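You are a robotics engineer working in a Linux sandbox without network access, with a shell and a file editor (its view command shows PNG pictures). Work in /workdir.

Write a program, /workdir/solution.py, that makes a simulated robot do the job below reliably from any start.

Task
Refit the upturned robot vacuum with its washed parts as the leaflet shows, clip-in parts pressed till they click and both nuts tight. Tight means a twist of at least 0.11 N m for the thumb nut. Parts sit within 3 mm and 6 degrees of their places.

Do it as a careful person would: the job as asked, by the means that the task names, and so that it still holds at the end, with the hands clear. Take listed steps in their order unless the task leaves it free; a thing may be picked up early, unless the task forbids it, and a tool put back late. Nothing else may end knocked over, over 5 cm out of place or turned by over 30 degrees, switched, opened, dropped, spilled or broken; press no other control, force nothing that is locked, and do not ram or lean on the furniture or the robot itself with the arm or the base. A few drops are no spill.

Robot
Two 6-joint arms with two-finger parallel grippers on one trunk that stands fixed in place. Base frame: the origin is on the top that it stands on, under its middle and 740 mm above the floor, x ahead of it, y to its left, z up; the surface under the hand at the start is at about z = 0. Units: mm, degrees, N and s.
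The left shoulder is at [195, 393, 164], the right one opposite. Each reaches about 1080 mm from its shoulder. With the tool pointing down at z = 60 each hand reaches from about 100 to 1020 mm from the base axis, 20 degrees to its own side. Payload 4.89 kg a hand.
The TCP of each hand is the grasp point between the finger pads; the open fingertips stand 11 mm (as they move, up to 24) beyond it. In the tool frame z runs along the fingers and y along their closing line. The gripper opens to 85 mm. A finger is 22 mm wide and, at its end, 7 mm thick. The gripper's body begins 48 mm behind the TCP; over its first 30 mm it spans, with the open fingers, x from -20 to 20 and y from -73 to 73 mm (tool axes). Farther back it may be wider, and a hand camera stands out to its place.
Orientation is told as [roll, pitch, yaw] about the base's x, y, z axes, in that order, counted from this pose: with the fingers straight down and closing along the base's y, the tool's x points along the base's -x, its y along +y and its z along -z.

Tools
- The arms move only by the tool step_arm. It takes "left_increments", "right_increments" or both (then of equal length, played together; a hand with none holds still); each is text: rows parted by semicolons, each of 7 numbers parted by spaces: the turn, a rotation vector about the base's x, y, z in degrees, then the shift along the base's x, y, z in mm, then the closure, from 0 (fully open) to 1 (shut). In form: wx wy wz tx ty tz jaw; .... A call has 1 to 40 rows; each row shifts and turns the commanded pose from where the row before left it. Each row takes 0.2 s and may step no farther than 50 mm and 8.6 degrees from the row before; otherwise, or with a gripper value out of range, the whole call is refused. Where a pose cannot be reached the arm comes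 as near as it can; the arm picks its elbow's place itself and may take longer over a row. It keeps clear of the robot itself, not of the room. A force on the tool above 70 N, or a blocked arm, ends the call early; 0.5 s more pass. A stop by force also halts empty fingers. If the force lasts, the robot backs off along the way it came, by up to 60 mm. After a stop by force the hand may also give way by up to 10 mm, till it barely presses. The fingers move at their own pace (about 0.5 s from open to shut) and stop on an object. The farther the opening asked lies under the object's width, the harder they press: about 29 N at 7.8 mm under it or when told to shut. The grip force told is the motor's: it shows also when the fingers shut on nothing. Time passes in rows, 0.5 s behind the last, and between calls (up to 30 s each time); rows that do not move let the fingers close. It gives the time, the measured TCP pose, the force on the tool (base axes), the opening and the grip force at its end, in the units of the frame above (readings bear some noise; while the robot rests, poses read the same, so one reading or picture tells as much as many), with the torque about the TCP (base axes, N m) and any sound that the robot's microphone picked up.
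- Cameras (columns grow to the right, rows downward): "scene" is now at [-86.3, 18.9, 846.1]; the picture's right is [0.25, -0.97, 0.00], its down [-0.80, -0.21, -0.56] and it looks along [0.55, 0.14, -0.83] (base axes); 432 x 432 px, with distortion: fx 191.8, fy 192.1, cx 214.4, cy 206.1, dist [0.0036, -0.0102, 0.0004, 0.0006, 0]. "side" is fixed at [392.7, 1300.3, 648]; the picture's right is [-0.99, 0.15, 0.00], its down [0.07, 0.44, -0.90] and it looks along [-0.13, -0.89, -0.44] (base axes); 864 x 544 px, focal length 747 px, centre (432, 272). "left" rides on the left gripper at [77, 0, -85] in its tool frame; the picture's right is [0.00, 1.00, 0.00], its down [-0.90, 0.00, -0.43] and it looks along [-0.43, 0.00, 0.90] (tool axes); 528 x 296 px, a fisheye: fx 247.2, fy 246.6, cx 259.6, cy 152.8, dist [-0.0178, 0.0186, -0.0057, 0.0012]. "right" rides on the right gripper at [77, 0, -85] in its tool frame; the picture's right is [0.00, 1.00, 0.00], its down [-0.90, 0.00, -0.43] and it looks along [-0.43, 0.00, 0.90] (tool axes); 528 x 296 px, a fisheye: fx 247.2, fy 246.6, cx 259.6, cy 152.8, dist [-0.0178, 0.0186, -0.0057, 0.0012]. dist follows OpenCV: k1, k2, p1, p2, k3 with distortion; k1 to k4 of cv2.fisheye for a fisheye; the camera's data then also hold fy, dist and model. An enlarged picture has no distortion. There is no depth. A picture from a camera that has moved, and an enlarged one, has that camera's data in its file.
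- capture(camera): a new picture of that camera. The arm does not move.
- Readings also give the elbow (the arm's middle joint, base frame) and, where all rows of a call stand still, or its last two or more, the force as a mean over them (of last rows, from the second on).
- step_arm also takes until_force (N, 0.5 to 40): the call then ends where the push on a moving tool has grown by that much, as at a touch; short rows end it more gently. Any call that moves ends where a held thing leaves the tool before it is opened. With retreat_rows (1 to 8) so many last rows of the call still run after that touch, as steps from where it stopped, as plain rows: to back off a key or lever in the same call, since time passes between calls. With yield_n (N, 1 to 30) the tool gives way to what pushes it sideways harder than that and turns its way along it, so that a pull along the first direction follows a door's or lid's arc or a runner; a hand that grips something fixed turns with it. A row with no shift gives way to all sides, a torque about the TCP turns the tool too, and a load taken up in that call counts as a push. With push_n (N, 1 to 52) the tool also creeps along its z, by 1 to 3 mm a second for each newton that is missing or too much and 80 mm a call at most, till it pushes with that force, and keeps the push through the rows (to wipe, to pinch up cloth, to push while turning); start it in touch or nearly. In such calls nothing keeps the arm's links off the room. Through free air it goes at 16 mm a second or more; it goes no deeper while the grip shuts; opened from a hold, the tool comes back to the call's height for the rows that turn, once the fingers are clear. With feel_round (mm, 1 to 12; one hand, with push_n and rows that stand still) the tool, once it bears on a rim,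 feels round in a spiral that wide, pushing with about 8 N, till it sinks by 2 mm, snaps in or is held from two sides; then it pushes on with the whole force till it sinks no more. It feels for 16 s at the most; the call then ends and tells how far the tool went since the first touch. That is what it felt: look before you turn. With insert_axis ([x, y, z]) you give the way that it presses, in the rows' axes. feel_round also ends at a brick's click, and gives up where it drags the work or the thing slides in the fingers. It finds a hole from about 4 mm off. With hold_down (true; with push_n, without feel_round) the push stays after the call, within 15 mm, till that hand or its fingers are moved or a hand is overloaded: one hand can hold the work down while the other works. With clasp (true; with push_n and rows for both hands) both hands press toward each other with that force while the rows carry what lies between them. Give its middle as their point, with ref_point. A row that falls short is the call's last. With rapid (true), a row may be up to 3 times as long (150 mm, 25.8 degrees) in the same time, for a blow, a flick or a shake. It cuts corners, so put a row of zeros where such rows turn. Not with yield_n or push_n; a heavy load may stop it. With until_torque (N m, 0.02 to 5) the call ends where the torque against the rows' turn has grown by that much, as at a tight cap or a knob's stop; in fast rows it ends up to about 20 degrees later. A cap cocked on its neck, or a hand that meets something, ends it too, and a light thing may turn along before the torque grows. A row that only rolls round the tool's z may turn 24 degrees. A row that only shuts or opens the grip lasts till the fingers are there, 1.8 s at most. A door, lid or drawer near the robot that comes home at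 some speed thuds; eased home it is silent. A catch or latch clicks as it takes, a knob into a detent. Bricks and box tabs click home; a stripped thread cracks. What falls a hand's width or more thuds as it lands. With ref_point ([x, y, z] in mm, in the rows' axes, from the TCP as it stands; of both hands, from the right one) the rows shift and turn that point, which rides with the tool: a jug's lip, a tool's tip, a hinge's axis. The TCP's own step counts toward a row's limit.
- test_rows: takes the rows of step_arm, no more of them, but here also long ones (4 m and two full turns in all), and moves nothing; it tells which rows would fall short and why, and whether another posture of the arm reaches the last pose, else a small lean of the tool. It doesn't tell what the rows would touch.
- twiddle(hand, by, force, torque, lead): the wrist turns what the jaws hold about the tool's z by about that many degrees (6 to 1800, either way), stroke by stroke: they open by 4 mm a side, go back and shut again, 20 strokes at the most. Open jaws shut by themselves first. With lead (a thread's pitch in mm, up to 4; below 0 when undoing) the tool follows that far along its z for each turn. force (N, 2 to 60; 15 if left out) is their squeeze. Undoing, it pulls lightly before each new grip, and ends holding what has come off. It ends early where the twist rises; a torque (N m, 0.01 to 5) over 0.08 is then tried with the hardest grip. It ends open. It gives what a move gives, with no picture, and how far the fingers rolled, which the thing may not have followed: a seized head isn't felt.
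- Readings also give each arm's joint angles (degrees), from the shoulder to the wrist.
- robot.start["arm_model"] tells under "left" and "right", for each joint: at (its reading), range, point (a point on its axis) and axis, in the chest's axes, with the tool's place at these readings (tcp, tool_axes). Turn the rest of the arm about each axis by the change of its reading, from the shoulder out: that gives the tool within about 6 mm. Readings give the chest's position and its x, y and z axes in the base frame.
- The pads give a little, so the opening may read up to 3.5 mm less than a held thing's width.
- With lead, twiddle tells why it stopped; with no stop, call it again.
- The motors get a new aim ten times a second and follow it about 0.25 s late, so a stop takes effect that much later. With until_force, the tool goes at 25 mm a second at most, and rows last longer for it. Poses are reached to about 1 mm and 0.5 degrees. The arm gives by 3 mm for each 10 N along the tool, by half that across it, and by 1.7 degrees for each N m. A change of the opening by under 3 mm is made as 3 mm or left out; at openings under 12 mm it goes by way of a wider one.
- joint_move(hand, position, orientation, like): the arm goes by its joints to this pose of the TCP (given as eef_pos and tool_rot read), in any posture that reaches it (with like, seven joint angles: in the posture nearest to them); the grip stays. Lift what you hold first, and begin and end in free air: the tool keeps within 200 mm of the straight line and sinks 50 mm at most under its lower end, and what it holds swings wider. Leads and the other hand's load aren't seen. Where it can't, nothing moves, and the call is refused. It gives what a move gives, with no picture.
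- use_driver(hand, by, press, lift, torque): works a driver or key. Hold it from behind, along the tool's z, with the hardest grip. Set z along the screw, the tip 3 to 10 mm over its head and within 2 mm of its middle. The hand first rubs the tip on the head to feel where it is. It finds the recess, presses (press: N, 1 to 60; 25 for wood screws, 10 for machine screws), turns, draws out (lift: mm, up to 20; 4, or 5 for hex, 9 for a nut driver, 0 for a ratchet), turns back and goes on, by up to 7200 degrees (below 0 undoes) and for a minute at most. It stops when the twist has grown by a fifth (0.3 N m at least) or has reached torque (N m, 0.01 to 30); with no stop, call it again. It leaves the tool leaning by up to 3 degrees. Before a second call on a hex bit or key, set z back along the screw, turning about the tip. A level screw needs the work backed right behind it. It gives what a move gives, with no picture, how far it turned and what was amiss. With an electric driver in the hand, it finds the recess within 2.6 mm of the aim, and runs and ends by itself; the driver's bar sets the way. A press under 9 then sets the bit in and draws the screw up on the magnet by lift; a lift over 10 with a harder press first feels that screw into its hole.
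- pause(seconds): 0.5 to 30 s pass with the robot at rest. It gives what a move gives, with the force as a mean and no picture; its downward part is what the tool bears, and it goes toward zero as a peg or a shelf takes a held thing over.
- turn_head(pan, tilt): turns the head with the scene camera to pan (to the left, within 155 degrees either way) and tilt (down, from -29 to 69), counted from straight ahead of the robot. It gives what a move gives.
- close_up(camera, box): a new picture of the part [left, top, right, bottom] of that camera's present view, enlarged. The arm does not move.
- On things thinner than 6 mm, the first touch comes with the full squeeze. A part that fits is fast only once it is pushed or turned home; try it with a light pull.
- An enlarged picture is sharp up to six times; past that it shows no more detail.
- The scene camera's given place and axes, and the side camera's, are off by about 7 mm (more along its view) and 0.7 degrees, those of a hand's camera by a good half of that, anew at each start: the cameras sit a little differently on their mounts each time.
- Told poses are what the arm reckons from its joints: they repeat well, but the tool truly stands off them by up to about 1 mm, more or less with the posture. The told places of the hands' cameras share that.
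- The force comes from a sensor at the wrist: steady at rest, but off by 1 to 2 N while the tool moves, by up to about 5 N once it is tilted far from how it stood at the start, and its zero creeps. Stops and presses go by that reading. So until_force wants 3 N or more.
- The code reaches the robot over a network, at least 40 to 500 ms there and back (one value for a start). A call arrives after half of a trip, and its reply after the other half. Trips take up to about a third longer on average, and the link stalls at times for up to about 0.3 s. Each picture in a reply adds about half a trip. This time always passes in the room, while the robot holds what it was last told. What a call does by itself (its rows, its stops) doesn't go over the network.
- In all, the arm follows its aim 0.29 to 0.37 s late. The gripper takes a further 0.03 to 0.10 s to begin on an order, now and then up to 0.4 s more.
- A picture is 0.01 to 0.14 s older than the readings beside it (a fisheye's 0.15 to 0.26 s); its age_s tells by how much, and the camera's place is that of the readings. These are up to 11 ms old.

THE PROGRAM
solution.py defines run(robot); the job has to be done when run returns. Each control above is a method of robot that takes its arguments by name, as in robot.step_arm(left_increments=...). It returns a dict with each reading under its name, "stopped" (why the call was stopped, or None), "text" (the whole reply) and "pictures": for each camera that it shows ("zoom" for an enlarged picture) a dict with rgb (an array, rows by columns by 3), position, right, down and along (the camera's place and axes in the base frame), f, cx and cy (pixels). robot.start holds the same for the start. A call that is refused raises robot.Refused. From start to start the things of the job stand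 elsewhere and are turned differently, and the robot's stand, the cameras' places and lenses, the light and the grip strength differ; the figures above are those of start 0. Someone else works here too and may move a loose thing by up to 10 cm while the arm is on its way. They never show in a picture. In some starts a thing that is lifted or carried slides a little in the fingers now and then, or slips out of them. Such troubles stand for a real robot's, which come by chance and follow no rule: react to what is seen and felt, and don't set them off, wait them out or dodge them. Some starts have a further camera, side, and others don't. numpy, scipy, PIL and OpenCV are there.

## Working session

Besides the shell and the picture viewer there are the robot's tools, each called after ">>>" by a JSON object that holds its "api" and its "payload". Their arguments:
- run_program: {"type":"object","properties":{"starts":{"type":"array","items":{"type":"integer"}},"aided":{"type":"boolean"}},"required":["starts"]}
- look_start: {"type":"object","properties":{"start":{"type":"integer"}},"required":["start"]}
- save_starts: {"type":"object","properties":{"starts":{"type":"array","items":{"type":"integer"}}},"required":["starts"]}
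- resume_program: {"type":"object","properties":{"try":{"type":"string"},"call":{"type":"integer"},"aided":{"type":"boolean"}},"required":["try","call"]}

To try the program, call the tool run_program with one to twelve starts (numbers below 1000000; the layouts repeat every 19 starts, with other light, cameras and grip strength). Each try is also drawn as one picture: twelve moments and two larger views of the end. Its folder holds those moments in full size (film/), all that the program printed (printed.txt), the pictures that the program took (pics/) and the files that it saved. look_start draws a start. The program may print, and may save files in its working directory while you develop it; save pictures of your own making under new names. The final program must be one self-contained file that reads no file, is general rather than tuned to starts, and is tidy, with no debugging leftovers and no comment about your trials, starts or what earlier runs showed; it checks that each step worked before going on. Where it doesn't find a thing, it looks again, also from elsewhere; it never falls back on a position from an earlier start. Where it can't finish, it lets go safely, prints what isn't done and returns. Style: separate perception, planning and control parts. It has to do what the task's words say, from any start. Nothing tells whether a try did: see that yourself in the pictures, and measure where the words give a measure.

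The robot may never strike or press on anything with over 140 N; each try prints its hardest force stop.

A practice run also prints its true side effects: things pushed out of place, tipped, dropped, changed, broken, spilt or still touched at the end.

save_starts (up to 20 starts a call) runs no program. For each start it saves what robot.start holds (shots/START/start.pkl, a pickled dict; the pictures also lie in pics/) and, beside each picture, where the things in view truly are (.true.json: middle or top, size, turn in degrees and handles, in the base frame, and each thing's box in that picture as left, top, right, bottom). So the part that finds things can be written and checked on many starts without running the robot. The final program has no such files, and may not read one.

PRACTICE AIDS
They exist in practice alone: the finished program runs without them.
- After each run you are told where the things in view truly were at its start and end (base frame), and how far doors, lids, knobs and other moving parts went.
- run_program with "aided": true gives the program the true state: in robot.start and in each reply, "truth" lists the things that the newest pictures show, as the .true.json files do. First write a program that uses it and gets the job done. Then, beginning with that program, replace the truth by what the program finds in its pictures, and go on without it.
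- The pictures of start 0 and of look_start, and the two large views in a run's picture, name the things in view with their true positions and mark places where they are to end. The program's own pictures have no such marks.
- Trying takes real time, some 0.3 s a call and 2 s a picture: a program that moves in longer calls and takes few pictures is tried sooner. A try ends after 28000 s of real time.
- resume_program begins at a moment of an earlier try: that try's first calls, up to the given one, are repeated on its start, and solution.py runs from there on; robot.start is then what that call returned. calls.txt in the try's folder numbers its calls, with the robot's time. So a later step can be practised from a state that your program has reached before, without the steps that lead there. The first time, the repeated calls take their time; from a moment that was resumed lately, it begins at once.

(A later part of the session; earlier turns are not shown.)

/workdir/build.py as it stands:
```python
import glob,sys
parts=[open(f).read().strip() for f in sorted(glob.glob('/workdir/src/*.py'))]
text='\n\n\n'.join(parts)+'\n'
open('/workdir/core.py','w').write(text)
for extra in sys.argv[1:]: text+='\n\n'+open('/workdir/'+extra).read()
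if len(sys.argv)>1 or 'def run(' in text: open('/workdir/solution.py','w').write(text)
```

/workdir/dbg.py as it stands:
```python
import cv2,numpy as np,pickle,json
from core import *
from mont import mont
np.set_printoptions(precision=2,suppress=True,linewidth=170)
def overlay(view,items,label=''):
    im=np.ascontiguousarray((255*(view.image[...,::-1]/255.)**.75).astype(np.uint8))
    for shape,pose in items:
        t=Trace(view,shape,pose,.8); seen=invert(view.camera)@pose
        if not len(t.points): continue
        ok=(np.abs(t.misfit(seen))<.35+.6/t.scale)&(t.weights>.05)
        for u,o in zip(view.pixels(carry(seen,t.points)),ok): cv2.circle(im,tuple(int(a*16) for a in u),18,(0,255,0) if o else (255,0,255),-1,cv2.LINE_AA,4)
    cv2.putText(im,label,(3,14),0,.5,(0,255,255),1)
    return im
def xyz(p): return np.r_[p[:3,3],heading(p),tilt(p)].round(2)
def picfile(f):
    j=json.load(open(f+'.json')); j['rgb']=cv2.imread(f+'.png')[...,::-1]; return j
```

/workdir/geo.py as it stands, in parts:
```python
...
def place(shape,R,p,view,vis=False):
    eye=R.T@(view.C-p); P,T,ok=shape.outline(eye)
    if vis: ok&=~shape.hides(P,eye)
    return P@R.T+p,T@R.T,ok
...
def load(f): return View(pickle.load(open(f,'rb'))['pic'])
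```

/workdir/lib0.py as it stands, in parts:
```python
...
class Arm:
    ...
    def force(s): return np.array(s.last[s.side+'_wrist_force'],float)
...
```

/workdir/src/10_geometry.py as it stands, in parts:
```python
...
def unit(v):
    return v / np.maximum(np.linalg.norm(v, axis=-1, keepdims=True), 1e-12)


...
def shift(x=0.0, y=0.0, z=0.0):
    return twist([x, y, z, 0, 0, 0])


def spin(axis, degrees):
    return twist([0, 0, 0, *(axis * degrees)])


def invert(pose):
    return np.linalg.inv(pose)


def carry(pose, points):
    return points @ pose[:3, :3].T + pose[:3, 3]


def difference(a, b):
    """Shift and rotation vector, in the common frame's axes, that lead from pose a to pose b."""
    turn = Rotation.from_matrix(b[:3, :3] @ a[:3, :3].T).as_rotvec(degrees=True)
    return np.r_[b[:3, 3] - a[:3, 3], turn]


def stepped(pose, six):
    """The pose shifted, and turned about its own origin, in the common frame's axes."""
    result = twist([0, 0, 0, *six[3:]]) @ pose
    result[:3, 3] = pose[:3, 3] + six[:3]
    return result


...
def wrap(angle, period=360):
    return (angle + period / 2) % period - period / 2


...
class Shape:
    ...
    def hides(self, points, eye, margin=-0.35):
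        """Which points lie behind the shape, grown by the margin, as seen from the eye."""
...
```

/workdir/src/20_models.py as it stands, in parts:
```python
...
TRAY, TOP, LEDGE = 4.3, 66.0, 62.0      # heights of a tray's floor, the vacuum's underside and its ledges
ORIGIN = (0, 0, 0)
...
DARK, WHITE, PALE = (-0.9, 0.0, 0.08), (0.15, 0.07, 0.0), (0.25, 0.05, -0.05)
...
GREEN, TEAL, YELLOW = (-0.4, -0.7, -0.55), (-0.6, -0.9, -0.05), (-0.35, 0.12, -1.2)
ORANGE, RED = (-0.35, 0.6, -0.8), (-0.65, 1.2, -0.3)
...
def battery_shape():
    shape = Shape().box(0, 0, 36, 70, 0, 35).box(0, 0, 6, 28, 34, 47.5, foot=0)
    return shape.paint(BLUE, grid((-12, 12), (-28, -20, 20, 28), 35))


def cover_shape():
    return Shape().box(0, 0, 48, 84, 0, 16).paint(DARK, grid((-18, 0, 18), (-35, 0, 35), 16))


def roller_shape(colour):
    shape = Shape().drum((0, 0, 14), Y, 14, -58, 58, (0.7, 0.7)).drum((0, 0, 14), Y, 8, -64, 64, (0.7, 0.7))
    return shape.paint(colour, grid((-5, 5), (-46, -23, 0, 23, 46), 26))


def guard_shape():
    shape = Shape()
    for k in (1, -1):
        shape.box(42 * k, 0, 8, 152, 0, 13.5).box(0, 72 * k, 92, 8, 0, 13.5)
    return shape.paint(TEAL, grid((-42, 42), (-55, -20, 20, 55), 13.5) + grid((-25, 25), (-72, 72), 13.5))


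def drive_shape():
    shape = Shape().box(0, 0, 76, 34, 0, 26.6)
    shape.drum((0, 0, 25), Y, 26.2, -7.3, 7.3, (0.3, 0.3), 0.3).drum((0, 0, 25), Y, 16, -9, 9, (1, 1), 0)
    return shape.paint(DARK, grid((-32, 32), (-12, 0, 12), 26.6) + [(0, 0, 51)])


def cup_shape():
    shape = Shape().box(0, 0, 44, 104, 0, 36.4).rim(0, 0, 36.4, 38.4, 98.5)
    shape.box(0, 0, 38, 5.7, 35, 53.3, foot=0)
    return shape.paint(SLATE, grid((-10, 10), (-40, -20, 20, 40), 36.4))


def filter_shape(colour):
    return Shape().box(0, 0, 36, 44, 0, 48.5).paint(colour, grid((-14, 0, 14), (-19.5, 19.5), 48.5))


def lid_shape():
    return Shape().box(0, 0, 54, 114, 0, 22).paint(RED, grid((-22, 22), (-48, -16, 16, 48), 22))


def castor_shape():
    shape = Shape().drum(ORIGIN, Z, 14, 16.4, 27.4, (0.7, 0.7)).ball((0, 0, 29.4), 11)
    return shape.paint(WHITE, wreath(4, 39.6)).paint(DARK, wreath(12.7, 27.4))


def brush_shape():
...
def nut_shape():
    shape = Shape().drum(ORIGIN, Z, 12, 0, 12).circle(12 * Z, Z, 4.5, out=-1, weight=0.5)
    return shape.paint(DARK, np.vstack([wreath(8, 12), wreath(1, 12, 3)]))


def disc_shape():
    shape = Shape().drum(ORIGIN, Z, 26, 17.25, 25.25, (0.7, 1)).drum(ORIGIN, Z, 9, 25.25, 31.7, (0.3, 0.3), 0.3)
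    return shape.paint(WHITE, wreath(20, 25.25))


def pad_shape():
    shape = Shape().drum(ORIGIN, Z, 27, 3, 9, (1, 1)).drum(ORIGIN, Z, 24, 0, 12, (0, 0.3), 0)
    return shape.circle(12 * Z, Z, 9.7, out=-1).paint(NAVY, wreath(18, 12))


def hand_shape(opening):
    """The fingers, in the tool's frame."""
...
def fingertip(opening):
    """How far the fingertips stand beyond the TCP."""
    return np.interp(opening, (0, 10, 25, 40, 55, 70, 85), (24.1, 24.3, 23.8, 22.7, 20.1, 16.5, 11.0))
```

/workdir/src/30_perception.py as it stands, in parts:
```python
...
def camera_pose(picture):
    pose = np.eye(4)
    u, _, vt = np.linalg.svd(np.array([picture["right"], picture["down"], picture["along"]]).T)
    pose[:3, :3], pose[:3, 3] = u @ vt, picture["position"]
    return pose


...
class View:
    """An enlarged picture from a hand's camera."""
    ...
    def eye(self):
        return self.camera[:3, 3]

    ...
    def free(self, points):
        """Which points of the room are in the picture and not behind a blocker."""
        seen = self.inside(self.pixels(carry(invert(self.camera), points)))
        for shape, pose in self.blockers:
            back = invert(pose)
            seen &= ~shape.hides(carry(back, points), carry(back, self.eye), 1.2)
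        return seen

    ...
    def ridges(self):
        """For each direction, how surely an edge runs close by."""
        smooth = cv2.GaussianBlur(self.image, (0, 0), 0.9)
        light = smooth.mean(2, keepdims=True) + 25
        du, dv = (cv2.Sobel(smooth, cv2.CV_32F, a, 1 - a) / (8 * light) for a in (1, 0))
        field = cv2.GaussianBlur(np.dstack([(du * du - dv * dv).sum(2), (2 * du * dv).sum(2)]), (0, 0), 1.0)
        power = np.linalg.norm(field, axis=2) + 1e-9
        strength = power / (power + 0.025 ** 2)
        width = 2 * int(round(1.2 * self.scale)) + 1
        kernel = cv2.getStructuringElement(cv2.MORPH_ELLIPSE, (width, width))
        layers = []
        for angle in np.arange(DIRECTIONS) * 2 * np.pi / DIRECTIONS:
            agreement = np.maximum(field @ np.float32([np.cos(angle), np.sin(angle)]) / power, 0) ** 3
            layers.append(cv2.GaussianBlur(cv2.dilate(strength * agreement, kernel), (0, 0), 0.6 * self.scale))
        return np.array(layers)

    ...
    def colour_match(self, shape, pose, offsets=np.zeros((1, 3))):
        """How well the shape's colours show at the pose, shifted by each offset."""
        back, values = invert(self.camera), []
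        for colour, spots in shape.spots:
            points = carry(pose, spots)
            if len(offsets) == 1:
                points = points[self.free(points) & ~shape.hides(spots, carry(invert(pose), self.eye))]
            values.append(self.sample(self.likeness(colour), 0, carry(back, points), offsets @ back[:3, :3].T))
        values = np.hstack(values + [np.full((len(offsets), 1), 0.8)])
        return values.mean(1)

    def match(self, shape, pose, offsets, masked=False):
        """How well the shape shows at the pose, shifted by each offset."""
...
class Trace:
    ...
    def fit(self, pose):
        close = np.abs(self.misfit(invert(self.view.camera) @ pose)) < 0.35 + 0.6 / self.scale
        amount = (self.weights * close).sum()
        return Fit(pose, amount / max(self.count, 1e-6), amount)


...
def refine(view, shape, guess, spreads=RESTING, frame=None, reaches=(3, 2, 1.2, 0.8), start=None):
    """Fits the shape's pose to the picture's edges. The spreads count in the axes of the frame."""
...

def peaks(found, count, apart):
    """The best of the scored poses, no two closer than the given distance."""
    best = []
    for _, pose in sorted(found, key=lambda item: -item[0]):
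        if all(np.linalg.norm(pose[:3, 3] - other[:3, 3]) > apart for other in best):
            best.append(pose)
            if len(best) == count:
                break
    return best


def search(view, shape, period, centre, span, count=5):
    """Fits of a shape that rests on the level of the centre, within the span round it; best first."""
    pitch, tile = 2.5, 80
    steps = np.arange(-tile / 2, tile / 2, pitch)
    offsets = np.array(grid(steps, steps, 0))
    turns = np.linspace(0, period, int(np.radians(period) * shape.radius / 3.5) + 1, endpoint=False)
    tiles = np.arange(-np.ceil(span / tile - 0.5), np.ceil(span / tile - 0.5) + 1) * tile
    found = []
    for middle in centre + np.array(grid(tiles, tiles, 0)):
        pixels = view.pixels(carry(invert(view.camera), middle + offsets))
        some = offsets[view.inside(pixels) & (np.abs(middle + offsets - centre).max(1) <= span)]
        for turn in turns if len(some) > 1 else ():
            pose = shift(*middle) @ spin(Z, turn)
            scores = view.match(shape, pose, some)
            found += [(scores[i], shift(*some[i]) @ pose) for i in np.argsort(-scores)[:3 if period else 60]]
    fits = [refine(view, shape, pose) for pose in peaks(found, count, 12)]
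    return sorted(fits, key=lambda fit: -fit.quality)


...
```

View /tmp/a.png

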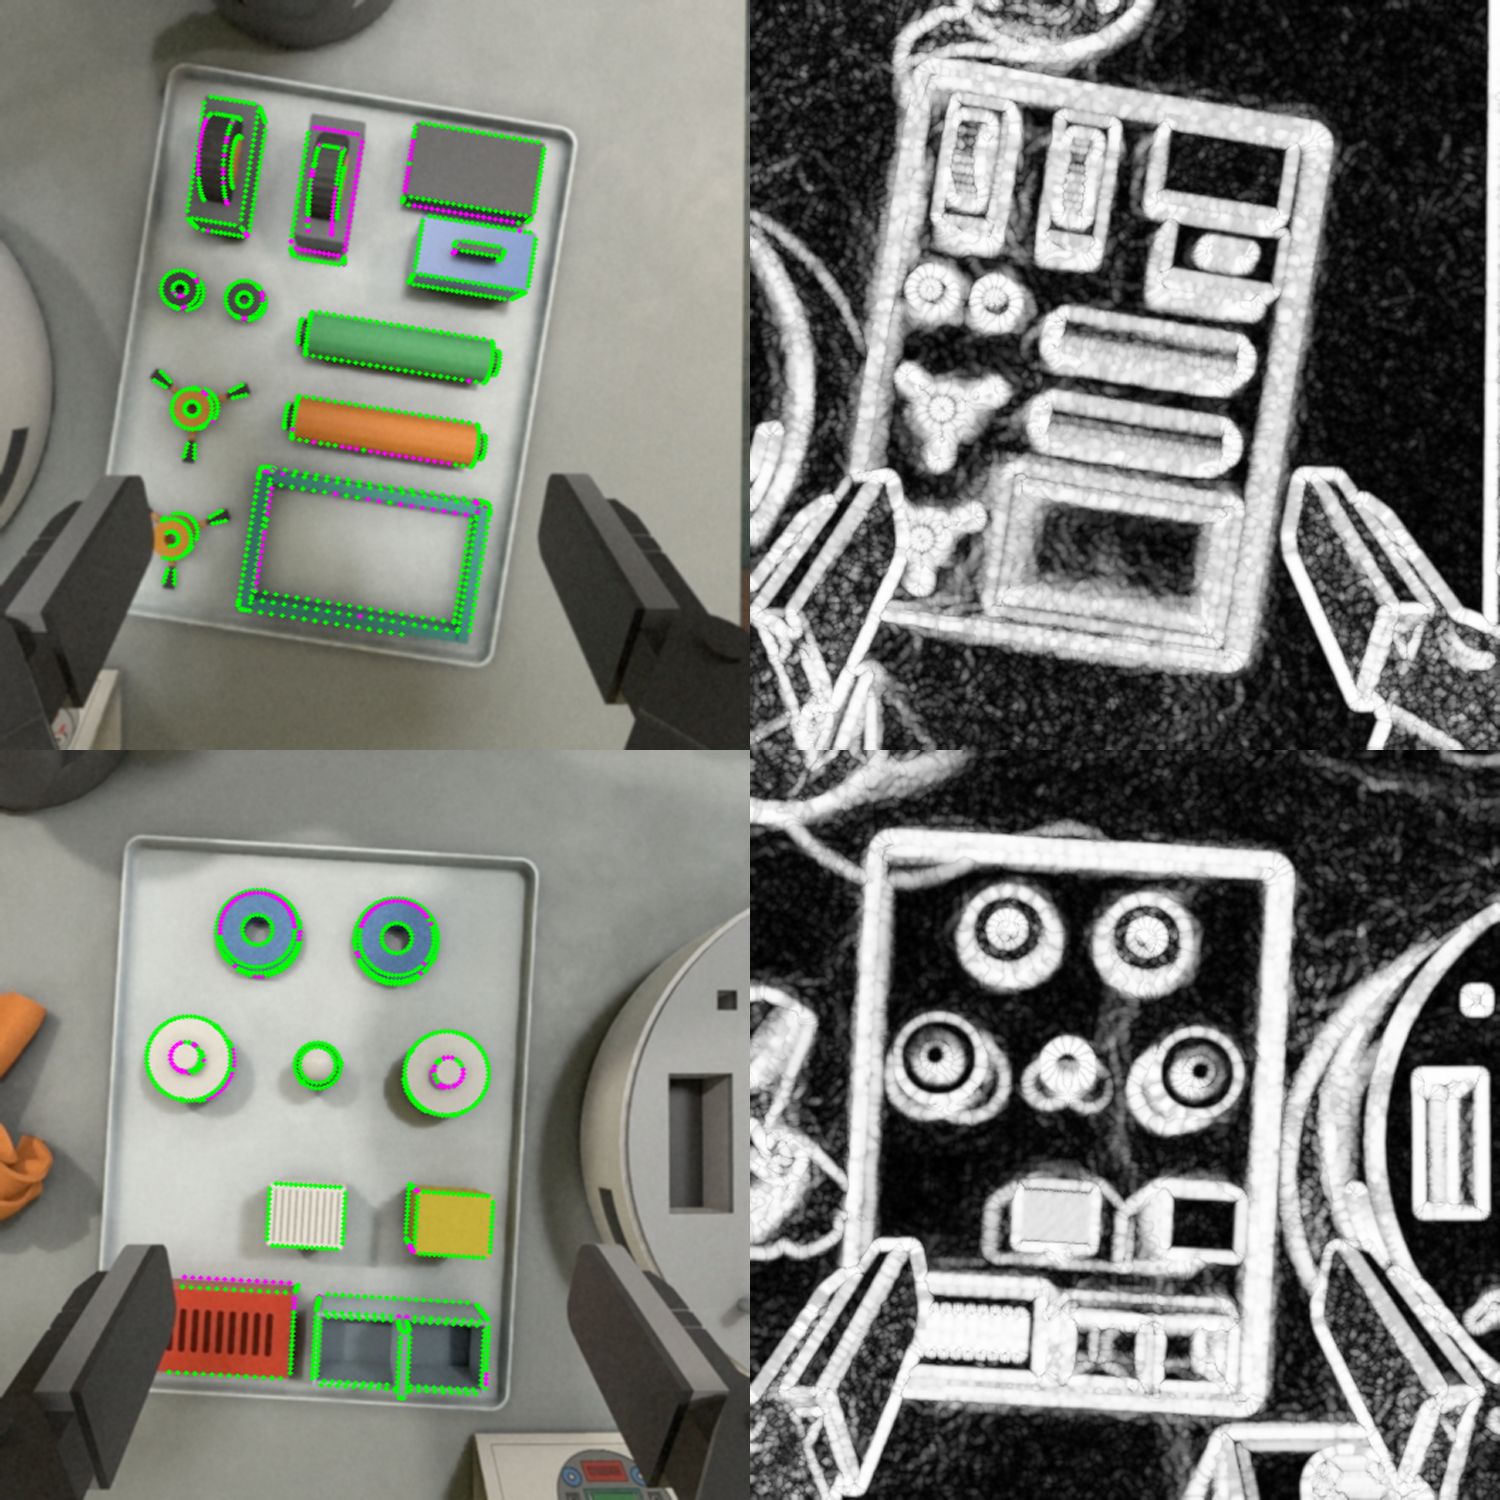

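```bash
cd /workdir; python3 - <<'E'
s=open('src/30_perception.py').read()
s=s.replace('''        strength = power / (power + 0.025 ** 2)
''','''        strength = power / (power + 0.03 ** 2) * (power / cv2.dilate(power, np.ones((3, 3)))) ** 4
''')
s=s.replace('''        smooth = cv2.GaussianBlur(self.image, (0, 0), 0.9)
        light = smooth.mean(2, keepdims=True) + 25
        du, dv = (cv2.Sobel(smooth, cv2.CV_32F, a, 1 - a) / (8 * light) for a in (1, 0))
        field = cv2.GaussianBlur(np.dstack([(du * du - dv * dv).sum(2), (2 * du * dv).sum(2)]), (0, 0), 1.0)''','''        light = self.image.mean(2, keepdims=True) + 25
        du, dv = (cv2.Sobel(self.image, cv2.CV_32F, a, 1 - a) / (8 * light) for a in (1, 0))
        field = cv2.GaussianBlur(np.dstack([(du * du - dv * dv).sum(2), (2 * du * dv).sum(2)]), (0, 0), 0.8)''')
s=s.replace('''                points = points[self.free(points) & ~shape.hides(spots, carry(invert(pose), self.eye))]''','''                points = points[self.free(points)]''')
s=s.replace('''    fits = [refine(view, shape, pose) for pose in peaks(found, count, 12)]
    return sorted(fits, key=lambda fit: -fit.quality)''','''    fits = [refine(view, shape, pose) for pose in peaks(found, 12, 6)]
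    return peaks([(fit.quality, fit) for fit in fits], count, 18, lambda fit: fit.pose)''')
s=s.replace('''def peaks(found, count, apart):
    """The best of the scored poses, no two closer than the given distance."""
    best = []
    for _, pose in sorted(found, key=lambda item: -item[0]):
        if all(np.linalg.norm(pose[:3, 3] - other[:3, 3]) > apart for other in best):
            best.append(pose)''','''def peaks(found, count, apart, pose_of=lambda item: item):
    """The best of the scored items, no two closer than the given distance."""
    best = []
    for _, item in sorted(found, key=lambda pair: -pair[0]):
        if all(np.linalg.norm(pose_of(item)[:3, 3] - pose_of(other)[:3, 3]) > apart for other in best):
            best.append(item)''')
open('src/30_perception.py','w').write(s)
E
python3 build.py; python3 t_search.py | grep -v '^   ' | cut -c1-150; grep -h -i -m6 "short\|reach" runs/00[4-7]_start0/printed.txt | cut -c1-400 | head -12; grep -h -i -m8 "stopped\|sound" runs/009_start0/printed.txt runs/01*/printed.txt | cut -c1-700 | head
```

```text
017 battery 1.1s [283. 528. 171.] q0.87 s0.96 c0.83 | [250. 558.  81.] q0.27 s0.44 c0.39 | [316. 530. 172.] q0.27 s0.50 c0.29
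017 cover 1.0s [225. 531. 171.] q0.61 s0.80 c0.58 | [212. 353.  81.] q0.43 s0.61 c0.51 | [210. 406.  81.] q0.41 s0.55 c0.57
017 green 1.8s [339. 483. 171.] q0.95 s0.99 c0.93 | [425. 467. 171.] q0.31 s0.63 c0.25 | [337. 509.   4.] q0.29 s0.35 c0.65
017 orange 1.7s [393. 474. 171.] q0.74 s0.79 c0.88 | [388. 441. 171.] q0.42 s0.49 c0.72 | [402. 504. 166.] q0.31 s0.38 c0.70
017 guard 2.5s [475. 461. 171.] q0.78 s0.87 c0.82 | [478. 479. 171.] q0.46 s0.63 c0.54 | [455. 434.  81.] q0.29 s0.50 c0.34
017 drive 1.3s [225. 373. 171.] q0.80 s0.90 c0.79 | [243. 437. 171.] q0.54 s0.63 c0.73 | [218. 441. 171.] q0.40 s0.49 c0.65
017 brush 0.8s [462. 336. 111.] q0.76 s0.98 c0.61 | [378. 350. 111.] q0.76 s0.98 c0.60 | [226. 433.  28.] q0.29 s0.60 c0.23
017 nut 0.1s [308. 383.  -0.] q0.83 s0.91 c0.84 | [301. 342.  -0.] q0.64 s0.90 c0.51 | [228. 437.  -0.] q0.61 s0.71 c0.73
017 cup 1.4s [222. 540. 171.] q0.32 s0.39 c0.69 | [257. 517.  78.] q0.27 s0.38 c0.50 | [356. 295.  81.] q0.27 s0.35 c0.60
017 pleat 0.7s [226. 469.  82.] q0.54 s0.65 c0.67 | [261. 442. 171.] q0.42 s0.58 c0.52 | [367. 543.  81.] q0.36 s0.49 c0.55
017 foam 0.7s [380. 509.  82.] q0.28 s0.54 c0.28 | [380. 478.  80.] q0.25 s0.50 c0.26 | [380. 338. 171.] q0.23 s0.45 c0.27
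017 lid 1.4s [377. 445.  81.] q0.23 s0.62 c0.14 | [417. 505. 171.] q0.23 s0.58 c0.16 | [225. 515. 171.] q0.23 s0.69 c0.11
017 castor 0.1s [227. 434.   0.] q0.35 s0.62 c0.32 | [312. 386.   0.] q0.33 s0.57 c0.33 | [306. 347.   0.] q0.33 s0.55 c0.35
017 disc 0.1s [211. 425.  -0.] q0.33 s0.46 c0.50 | [202. 372.   0.] q0.29 s0.48 c0.37 | [488. 365.  -0.] q0.24 s0.39 c0.38
017 pad 0.2s [278. 546.   0.] q0.19 s0.36 c0.29 | [283. 522.   0.] q0.19 s0.37 c0.26 | [195. 363.   0.] q0.16 s0.43 c0.14
013 battery 1.2s [ 498. -144.   -2.] q0.29 s0.56 c0.27 | [ 495. -206.   -3.] q0.25 s0.51 c0.25 | [ 410. -237.   86.] q0.24 s0.53 c0.21
013 cover 1.2s [ 500. -185.  176.] q0.55 s0.78 c0.49 | [ 502. -148.  177.] q0.46 s0.63 c0.53 | [ 473. -203.   87.] q0.37 s0.59 c0.38
013 green 2.3s [ 535. -275.  177.] q0.29 s0.72 c0.16 | [ 487. -170.   -1.] q0.22 s0.63 c0.12 | [ 512. -172.  176.] q0.21 s0.59 c0.13
013 orange 2.1s [ 317. -421.   68.] q0.35 s0.40 c0.85 | [ 382. -420.    2.] q0.28 s0.41 c0.46 | [ 451. -117.   87.] q0.23 s0.55 c0.18
013 guard 2.6s [ 479. -178.  176.] q0.15 s0.48 c0.10 | [ 467. -195.  176.] q0.14 s0.44 c0.10 | [ 452. -147.   85.] q0.13 s0.41 c0.10
013 drive 1.4s [ 474. -122.   -3.] q0.32 s0.52 c0.38 | [ 505. -147.   90.] q0.28 s0.38 c0.56 | [ 498. -217.   91.] q0.27 s0.48 c0.33
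013 brush 0.8s [ 277. -418.  117.] q0.40 s0.46 c0.75 | [ 368. -418.   91.] q0.38 s0.58 c0.43 | [ 484. -222.   97.] q0.27 s0.61 c0.20
013 nut 0.1s [ 490. -190.    0.] q0.40 s0.50 c0.64 | [ 493. -214.   -0.] q0.32 s0.48 c0.45 | [ 310. -227.    0.] q0.15 s0.52 c0.08
013 cup 1.4s [ 485. -175.  176.] q0.68 s0.95 c0.51 | [ 456. -203.   85.] q0.36 s0.47 c0.57 | [ 445. -165.  176.] q0.34 s0.42 c0.65
013 pleat 0.7s [ 401. -230.  176.] q0.91 s1.00 c0.82 | [ 418. -252.   87.] q0.45 s0.49 c0.84 | [ 422. -216.  172.] q0.40 s0.46 c0.76
013 foam 0.7s [ 406. -146.   -4.] q0.88 s0.90 c0.94 | [ 413. -187.  178.] q0.39 s0.62 c0.40 | [ 374. -141.   65.] q0.26 s0.36 c0.53
013 lid 1.4s [ 476. -300.   -4.] q0.75 s0.80 c0.87 | [ 480. -236.  176.] q0.47 s0.68 c0.49 | [ 480. -260.  175.] q0.35 s0.43 c0.67
013 castor 0.1s [ 312. -225.    0.] q0.85 s1.00 c0.72 | [ 399. -228.    0.] q0.44 s0.66 c0.45 | [ 409. -243.    0.] q0.37 s0.54 c0.46
013 disc 0.1s [ 317. -145.    0.] q0.88 s0.92 c0.90 | [ 307. -305.    0.] q0.73 s0.81 c0.80 | [ 411. -248.    0.] q0.52 s0.62 c0.71
013 pad 0.1s [ 228. -175.    0.] q0.84 s0.92 c0.83 | [ 222. -265.    0.] q0.75 s0.88 c0.72 | [ 315. -143.   -0.] q0.24 s0.74 c0.10
{'stopped': None, 'text': "left hand would fall short: row 2 (row 2: the arm would meet the robot's body; short by 18.0 mm and 0.0 degrees; no clear posture reaches the last pose from here; it does with the tool turned by [-15.0, 0.0, 0.0] degrees about the base axes)", 'left hand would fall short': "row 2 (row 2: the arm would meet the robot's body; short by 18.0 mm and 0.0 degrees; no clear post
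L 0 260 430 left hand would fall short: row 3 (row 3: the arm would meet the robot's body; short by 51.0 mm and 0.0 degrees; another posture of the arm reaches the last pose)
L 0 240 430 left hand would fall short: row 2, 3 (row 2: the arm would meet the robot's body; short by 14.0 mm and 0.0 degrees; no clear posture reaches the last pose from here; it does with the tool turned by [0.0, 15.0, 0.0] degrees about the base axes)
L 0 220 430 left hand would fall short: row 2, 3 (row 2: the arm would meet the robot's body; short by 34.0 mm and 0.0 degrees; no clear posture reaches the last pose from here; it does with the tool turned by [-21.0, 21.0, 0.0] degrees about the base axes)
L 0 200 430 left hand would fall short: row 2, 3 (row 2: the arm would meet the robot's body; short by 53.0 mm and 0.0 degrees; no clear posture reaches the last pose from here; it does with the tool turned by [0.0, 30.0, 0.0] degrees about the base axes)
L 0 180 430 left hand would fall short: row 2, 3 (row 2: the arm would meet the robot's body; short by 74.0 mm and 0.0 degrees; no clear posture reaches the last pose from here)
STOPPED stopped in row 24 (right hand): the force on the tool changed by as much as was asked; the commanded pose now lies on the row's line, as far along as the tool got
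STOPPED stopped in row 19 (right hand): the force on the tool changed by as much as was asked; the commanded pose now lies on the row's line, as far along as the tool got
STOPPED stopped in row 14 (right hand): the force on the tool changed by as much as was asked; the commanded pose now lies on the row's line, as far along as the tool got
STOPPED stopped in row 12 (right hand): the force on the tool changed by as much as was asked; the commanded pose now lies on the row's line, as far along as the tool got
STOPPED stopped in row 11 (right hand): the force on the tool changed by as much as was asked; the commanded pose now lies on the row's line, as far along as the tool got
STOPPED stopped in row 11 (right hand): the force on the tool changed by as much as was asked; the commanded pose now lies on the row's line, as far along as the tool got
STOPPED stopped in row 11 (right hand): the force on the tool changed by as much as was asked; the commanded pose now lies on the row's line, as far along as the tool got
```

```bash
cd /workdir; cat >> src/20_models.py <<'E'


@dataclass(frozen=True)
class Touch:
    """Where the fingertips go on a part."""
    tip: tuple          # in the part's frame
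    turn: float         # of the closing line, from the part's y
    width: float        # between the pads


@dataclass(frozen=True)
class Kind:
    name: str
    shape: Shape
    period: float       # the turn that brings the part onto itself; 0 if it is round
    grip: Touch
    push: Touch         # to press it home after letting go
    entry: float        # height of its foot when it meets its guide
    floor: float = TOP  # the fingertips stay above this
    clips: bool = True
    squeeze: float = 9
    leans: tuple = (0, 15, 30)
    turns: tuple = (0,)     # of a round part's grip at its seat


BATTERY = Kind("battery pack", battery_shape(), 180, Touch((0, 0, 36.5), 90, 6), Touch((0, 0, 35), 90, 14), TOP, floor=55)
COVER = Kind("battery cover", cover_shape(), 180, Touch((0, 0, 6), 90, 48), Touch((0, 0, 16), 0, 20), TOP)
GREEN_ROLLER, ORANGE_ROLLER = (
    Kind(name, roller_shape(colour), 180, Touch((0, 0, 9), 90, 28), Touch((0, 0, 28), 0, 30), LEDGE, floor=LEDGE)
    for name, colour in (("green roller", GREEN), ("orange roller", ORANGE)))
GUARD = Kind("roller guard", guard_shape(), 180, Touch((0, 72, 5.5), 0, 8), Touch((0, 0, 13.5), 90, 77), TOP)
DRIVE = Kind("drive module", drive_shape(), 180, Touch((0, 0, 28.5), 0, 18), Touch((0, 0, 26.6), 0, 22), TOP)
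CUP = Kind("dust cup", cup_shape(), 180, Touch((0, 0, 38), 0, 5.7), Touch((0, 0, 53.3), 0, 0), TOP, floor=55)
PLEATED, FOAM = (
    Kind(name, filter_shape(colour), 180, Touch((0, 0, 40), 90, 36), Touch((0, 0, 48.5), 0, 8), 77.5)
    for name, colour in (("pleated filter", PALE), ("foam filter", YELLOW)))
LID = Kind("dust lid", lid_shape(), 180, Touch((0, 0, 7), 90, 54), Touch((0, 0, 22), 90, 32), TOP)
CASTOR = Kind("castor", castor_shape(), 0, Touch((0, 0, 18.4), 0, 28), Touch((0, 0, 40.4), 0, 0), TOP, leans=(0,))
BRUSH = Kind("side brush", brush_shape(), 120, Touch((0, 0, 6.5), 0, 26), Touch((0, 0, 14.5), 0, 12), 92, leans=(0,))
NUT = Kind("thumb nut", nut_shape(), 0, Touch((0, 0, 2.5), 0, 24), None, 92, clips=False, leans=(0,))
DISC = Kind("mop disc", disc_shape(), 0, Touch((0, 0, 26.3), 0, 18), Touch((0, 0, 25.25), 0, 24), TOP, leans=(0,))
PAD = Kind("mop pad", pad_shape(), 0, Touch((0, 0, 2), 0, 54), Touch((0, 0, 12), 90, 28), 82, leans=(0,), turns=(90, -90))

LEAFLET = (     # each part with its seat in the vacuum's frame
    (BATTERY, (78, 0, 24)),
    (COVER, (78, 0, LEDGE)),
    (GREEN_ROLLER, (-21, 0, 48.5)),
    (ORANGE_ROLLER, (21, 0, 48.5)),
    (GUARD, (0, 0, LEDGE)),
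    (DRIVE, (0, -112, 39.4)),
    (DRIVE, (0, 112, 39.4)),
    (CUP, (-94, 0, 24)),
    (PLEATED, (-94, -26, 27)),
    (FOAM, (-94, 26, 27)),
    (LID, (-94, 0, LEDGE)),
    (CASTOR, (127, 0, 49.6)),
    (BRUSH, (89, -89, TOP)),
    (BRUSH, (89, 89, TOP)),
    (NUT, (89, -89, 80.5)),
    (NUT, (89, 89, 80.5)),
    (DISC, (-79, -97, 48.75)),
    (DISC, (-79, 97, 48.75)),
    (PAD, (-79, -97, 74)),
    (PAD, (-79, 97, 74)),
)
E
cat >> src/30_perception.py <<'E'


def find_held(view, kind, expected, tool):
    """The pose of a part in the fingers, which may have slid from where it is expected."""
    frame = tool @ shift(z=fingertip(kind.grip.width) - 5)
    found = []
    offsets = np.array([(x, 0, z) for x in np.arange(-14, 15, 1.5) for z in np.arange(-4, 20, 1.5)]) @ tool[:3, :3].T
    for turn in range(-40, 41, 4):
        pose = frame @ spin(Y, turn) @ invert(frame) @ expected
        scores = view.match(kind.shape, pose, offsets, masked=True)
        found.append((scores.max(), shift(*offsets[scores.argmax()]) @ pose))
    loose = np.array([8, 0.6, 8, 0.8, 15, 0.8])
    starts = [expected] + peaks(found, 4, 1.0)
    fits = [refine(view, kind.shape, expected, loose, frame, (2, 1.2, 0.8, 0.8), start) for start in starts]
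    best = max(fits, key=lambda fit: fit.support)
    firm = refine(view, kind.shape, expected, np.array([1, 0.4, 0.15, 0.25, 0.3, 0.3]), frame, (2, 1.2, 0.8, 0.8))
    gap = np.abs(difference(firm.pose, best.pose))
    slid = (gap[:3].max() > 1.2 or gap[3:].max() > 1.5) and best.support > firm.support - 0.02
    return best if slid else firm
E
cat > src/40_planning.py <<'E'
# ======================================================================================
# Planning
# ======================================================================================

DOWN = spin(Y, 180)     # the tool with its fingers straight down, closing along y
CLEAR = 112.0           # fingers and parts travel with their lowest point this high
SHOULDERS = {"left": np.array([60, 420]), "right": np.array([60, -420])}


def tool_pose(position, yaw=0.0, lean=0.0):
    """A lean tips the wrist away from the camera's side."""
    return shift(*position) @ spin(Z, yaw) @ spin(Y, lean) @ DOWN


def tool_yaw(pose):
    return np.degrees(np.arctan2(-pose[0, 1], pose[1, 1]))


def raised(pose, height):
    return shift(z=height) @ pose


def touching(touch, turn=0.0, lean=0.0):
    """The tool's pose, in a part's frame, that puts the fingertips at their place."""
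    corner = 11 * abs(np.sin(np.radians(lean)))
    return tool_pose(touch.tip + corner * Z, touch.turn + turn, lean) @ shift(z=-fingertip(touch.width))


def symmetries(kind, pose):
    """The poses in which the part looks as it does in this one."""
    return [pose @ spin(Z, turn) for turn in np.arange(0, 360, kind.period or 30)]


def awkwardness(tool):
    """Grows with the tool's lean and as the camera swings away from the robot's side."""
    lean = np.degrees(np.arccos(np.clip(-tool[2, 2], -1, 1)))
    return lean + 0.05 * abs(tool_yaw(tool)) + 10 * (abs(tool_yaw(tool)) > 110)


def tool_choices(kind, touch, pose):
    """Pairs of a part's pose and the tool's pose in its frame, the easiest first."""
    choices = {}
    for part in symmetries(kind, pose):
        for flip in (0, 180):
            for lean in kind.leans:
                hold = touching(touch, flip, lean)
                choices.setdefault(tuple(np.round(part @ hold, 2).ravel()), (part, hold))
    return sorted(choices.values(), key=lambda pair: awkwardness(pair[0] @ pair[1]))


def seat_choices(kind, seat, held):
    """Poses of a held part at its seat, the easiest first; held is its pose in the tool's frame."""
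    if kind.period:
        choices = symmetries(kind, seat)
    else:
        choices = [seat @ spin(Z, turn - tool_yaw(invert(held))) for turn in kind.turns]
    return sorted(choices, key=lambda pose: awkwardness(pose @ invert(held)))


def handier_side(point):
    far = np.linalg.norm(point[:2] - SHOULDERS["right"]) > 870
    cramped = np.linalg.norm(point[:2] - SHOULDERS["left"]) < 265
    return "left" if far and not cramped else "right"


def straight(start, goal, stride, swing, middle_yaw):
    """Poses on the way to the goal; the tool's yaw stays within half a turn of the middle yaw."""
    yaws = [middle_yaw + wrap(tool_yaw(pose) - middle_yaw) for pose in (start, goal)]
    first, last = (stepped(pose, np.r_[0, 0, 0, 0, 0, -yaw]) for pose, yaw in zip((start, goal), yaws))
    change = difference(first, last)
    turn = np.hypot(yaws[1] - yaws[0], np.linalg.norm(change[3:]))
    count = int(np.ceil(max(np.linalg.norm(change[:3]) / stride, turn / swing, 1)))
    return [stepped(stepped(first, t * change), np.r_[0, 0, 0, 0, 0, yaws[0] + t * (yaws[1] - yaws[0])])
            for t in np.arange(1, count + 1) / count]


def over_and_down(start, goal, hang):
    """Corners of a way that crosses above everything; hang is how far things reach below the TCP."""
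    height = CLEAR + hang
    if np.linalg.norm(goal[:2, 3] - start[:2, 3]) < 8 and np.abs(difference(start, goal)[3:]).max() < 8:
        return [goal]
    up, over = (raised(pose, max(0.0, height - pose[2, 3])) for pose in (start, goal))
    return [pose for pose, low in ((up, start), (over, goal)) if low[2, 3] < height] + [goal]


def tool_by_joints(model, chest, joints):
    """The tool's pose for these joint angles."""
    pose = np.eye(4)
    for angle, at, point, axis in zip(joints, model["at"], model["point"], model["axis"]):
        pose = pose @ shift(*point) @ spin(np.array(axis), angle - at) @ invert(shift(*point))
    tool = shift(*model["tcp"])
    tool[:3, :3] = Rotation.from_matrix(np.array(model["tool_axes"]).T).as_matrix()
    return shift(*chest) @ pose @ tool
E
cat > src/50_control.py <<'E'
# ======================================================================================
# Control
# ======================================================================================

WIDEST = 85.0


class Setback(Exception):
    """Something did not go as planned; the step may be tried again."""


class Hand:
    """One arm with its gripper and its camera."""

    def __init__(self, robot, side):
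        self.robot, self.side, self.reply = robot, side, robot.start
        self.aim, self.opening = self.pose, WIDEST      # what the arm and the fingers were last told
        self.middle_yaw = 45 if side == "right" else -20
        self.lens = robot.start["pictures"][side]
        self.socket = invert(self.pose) @ camera_pose(self.lens)
        self.mount = None       # the camera's error on its socket, once measured
        self.hang = 30.0        # how far the fingers or their load reach below the TCP
        self.clicks = 0

    def reading(self, name):
        return self.reply[f"{self.side}_{name}"]

    @property
    def pose(self):
        roll, pitch, yaw = self.reading("tool_rot")
        return shift(*self.reading("eef_pos")) @ spin(Z, yaw) @ spin(Y, pitch) @ spin(X, roll) @ DOWN

    @property
    def width(self):
        return self.reading("grip_width")

    def _way(self, corners, stride, swing):
        poses = [self.aim]
        for corner in corners:
            poses += straight(poses[-1], corner, stride, swing, self.middle_yaw)
        return poses[1:]

    def _rows(self, poses, opening):
        aim, rows = self.aim, []
        for pose in poses:
            step = np.round(difference(aim, pose), 1)
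            aim = stepped(aim, step)
            rows.append(" ".join(f"{v:.1f}" for v in (*step[3:], *step[:3])) + f" {1 - opening / WIDEST:.3f}")
        return {f"{self.side}_increments": "; ".join(rows)}, aim

    def _hear(self, reply):
        self.reply = reply
        self.clicks += "click" in reply["text"].lower()
        if reply["stopped"]:
            self.aim = self.pose
        return reply["stopped"]

    def play(self, poses, **options):
        """Goes through the poses, one in each row. Returns why it was stopped, if it was."""
        for first in range(0, len(poses), 40):
            rows, aim = self._rows(poses[first:first + 40], self.opening)
            reply = self.robot.step_arm(**rows, **options)
            self.aim = aim
            if self._hear(reply):
                return reply["stopped"]
        return None

    def can_go(self, corners, opening=None):
        rows, _ = self._rows(self._way(corners, 1000, 45), self.opening if opening is None else opening)
        return "fall short" not in self.robot.test_rows(**rows)["text"]

    def go(self, *corners, stride=35):
        """Moves through free air and comes to rest."""
        way = self._way(corners, stride, 8)
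        stopped = self.play(way + way[-1:] * 2)
        missed = np.abs(difference(self.pose, corners[-1]))
        if stopped or missed.max() > 4:
            self.aim = self.pose
            raise Setback(f"the {self.side} arm did not get there: {stopped or 'out of reach'}")

    def route(self, goal):
        return over_and_down(self.aim, goal, self.hang)

    def travel(self, goal):
        self.go(*self.route(goal))

    def feel(self, legs, force):
        """Moves on by legs of (goal, stride) till the push has grown by the force. Tells whether it did."""
        poses = [self.aim]
        for goal, stride in legs:
            poses += straight(poses[-1], goal, stride, 3, self.middle_yaw)
        return self.play(poses[1:], until_force=force) is not None

    def spread(self, opening):
        self.opening = float(np.clip(opening, 0, WIDEST))
        self.play([self.aim] * 2)

    def swing(self, joints):
        """Goes to a posture along a straight line of joint angles."""
        model, chest = self.robot.start["arm_model"][self.side], self.robot.start["chest position"]
        now = np.array(self.reading("joint angles"))
        poses = [tool_by_joints(model, chest, now + t * (joints - now)) for t in np.linspace(0, 1, 31)]
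        offset = difference(poses[0], self.aim)
        self.play(self._way([stepped(pose, offset) for pose in poses[1:]], 45, 8))
        self.aim = self.pose

    def gaze(self, point, distance, yaw, lean):
        """The tool's pose from which the camera sees the point clear of the fingers."""
        tool = tool_pose(ORIGIN, yaw, lean)
        return shift(*(point - carry(tool @ self.socket, distance * unit(Z - 0.12 * Y)))) @ tool

    def look(self, point, span):
        """An enlarged picture of what lies within the span round the point."""
        x, y, z = carry(invert(self.pose @ self.socket), point)
        distance, lens = np.linalg.norm([x, y, z]), self.lens
        middle = (lens["cx"], lens["cy"]) + lens["f"] * np.arctan2(np.hypot(x, y), z) * unit(np.array([x, y]))
        half = max(44, lens["f"] * np.arctan2(span, distance))
        limit = np.array(lens["rgb"].shape[1::-1]) - 1
        box = np.r_[np.clip(middle - half, 0, limit - 88), np.clip(middle + half, 88, limit)]
        picture = self.robot.close_up(camera=self.side, box=[int(v) for v in box])["pictures"]["zoom"]
        mount = np.zeros(6) if self.mount is None else self.mount
        return View(picture, mount, distance, [(hand_shape(self.width), self.pose)])


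class Crew:
    """Both hands. One works at a time while the other keeps out of its way."""

    RIGHT_AWAY = tool_pose((380, -330, 280))
    LEFT_READY = tool_pose((400, 450, 330))
    LEFT_READY_JOINTS = np.array([-28, -22, 0, 113, 91, 90, -28])
    LEFT_AWAY_JOINTS = np.array([75, -45, 0, 90, 45, 90, 0])

    def __init__(self, robot):
        self.hands = {side: Hand(robot, side) for side in ("left", "right")}
        self.active = None

    def call(self, side):
        """The hand of that side, with the other one out of its way."""
        left, right = self.hands["left"], self.hands["right"]
        if self.active is not self.hands[side]:
            if side == "right":
                left.travel(self.LEFT_READY)
                left.swing(self.LEFT_AWAY_JOINTS)
            elif self.active is right:
                right.travel(self.RIGHT_AWAY)
                left.swing(self.LEFT_READY_JOINTS)
            self.active = self.hands[side]
        return self.active
E
python3 build.py; python3 - <<'E'
import sys; sys.path.insert(0,'/workdir')
from dbg import *
from scipy.optimize import least_squares
st=pickle.load(open('/workdir/shots/0/start.pkl','rb')); m=st['arm_model']['left']
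f=lambda q:difference(tool_by_joints(m,st['chest position'],np.insert(q,2,0)),tool_pose((400,450,330)))
print(least_squares(f,[-28,-22,113,91,90,-28]).x, st['arm_model']['right']['axis'],st['arm_model']['right']['range'])
for j in ([75,-45,0,90,45,90,0],): print(tool_by_joints(m,st['chest position'],j))
E
```

```text
[-28.15 -24.7  111.5   86.8   90.   -28.15] [[0.0, 0.0, 1.0], [-0.345, 0.9386, 0.0], [0.0, 0.0, 0.0], [-0.345, 0.9386, 0.0], [0.345, -0.9386, 0.0], [-0.9386, -0.345, -0.0002], [0.0001, 0.0003, -1.0]] [[-170.0, 170.0], [-95.0, 112.0], [0.0, 0.0], [2.0, 164.0], [-66.0, 273.0], [-170.0, 170.0], [-175.0, 175.0]]
[[ -0.26   0.97  -0.   -49.46]
 [  0.97   0.26   0.   311.37]
 [  0.    -0.    -1.   499.69]
 [  0.     0.     0.     1.  ]]
```

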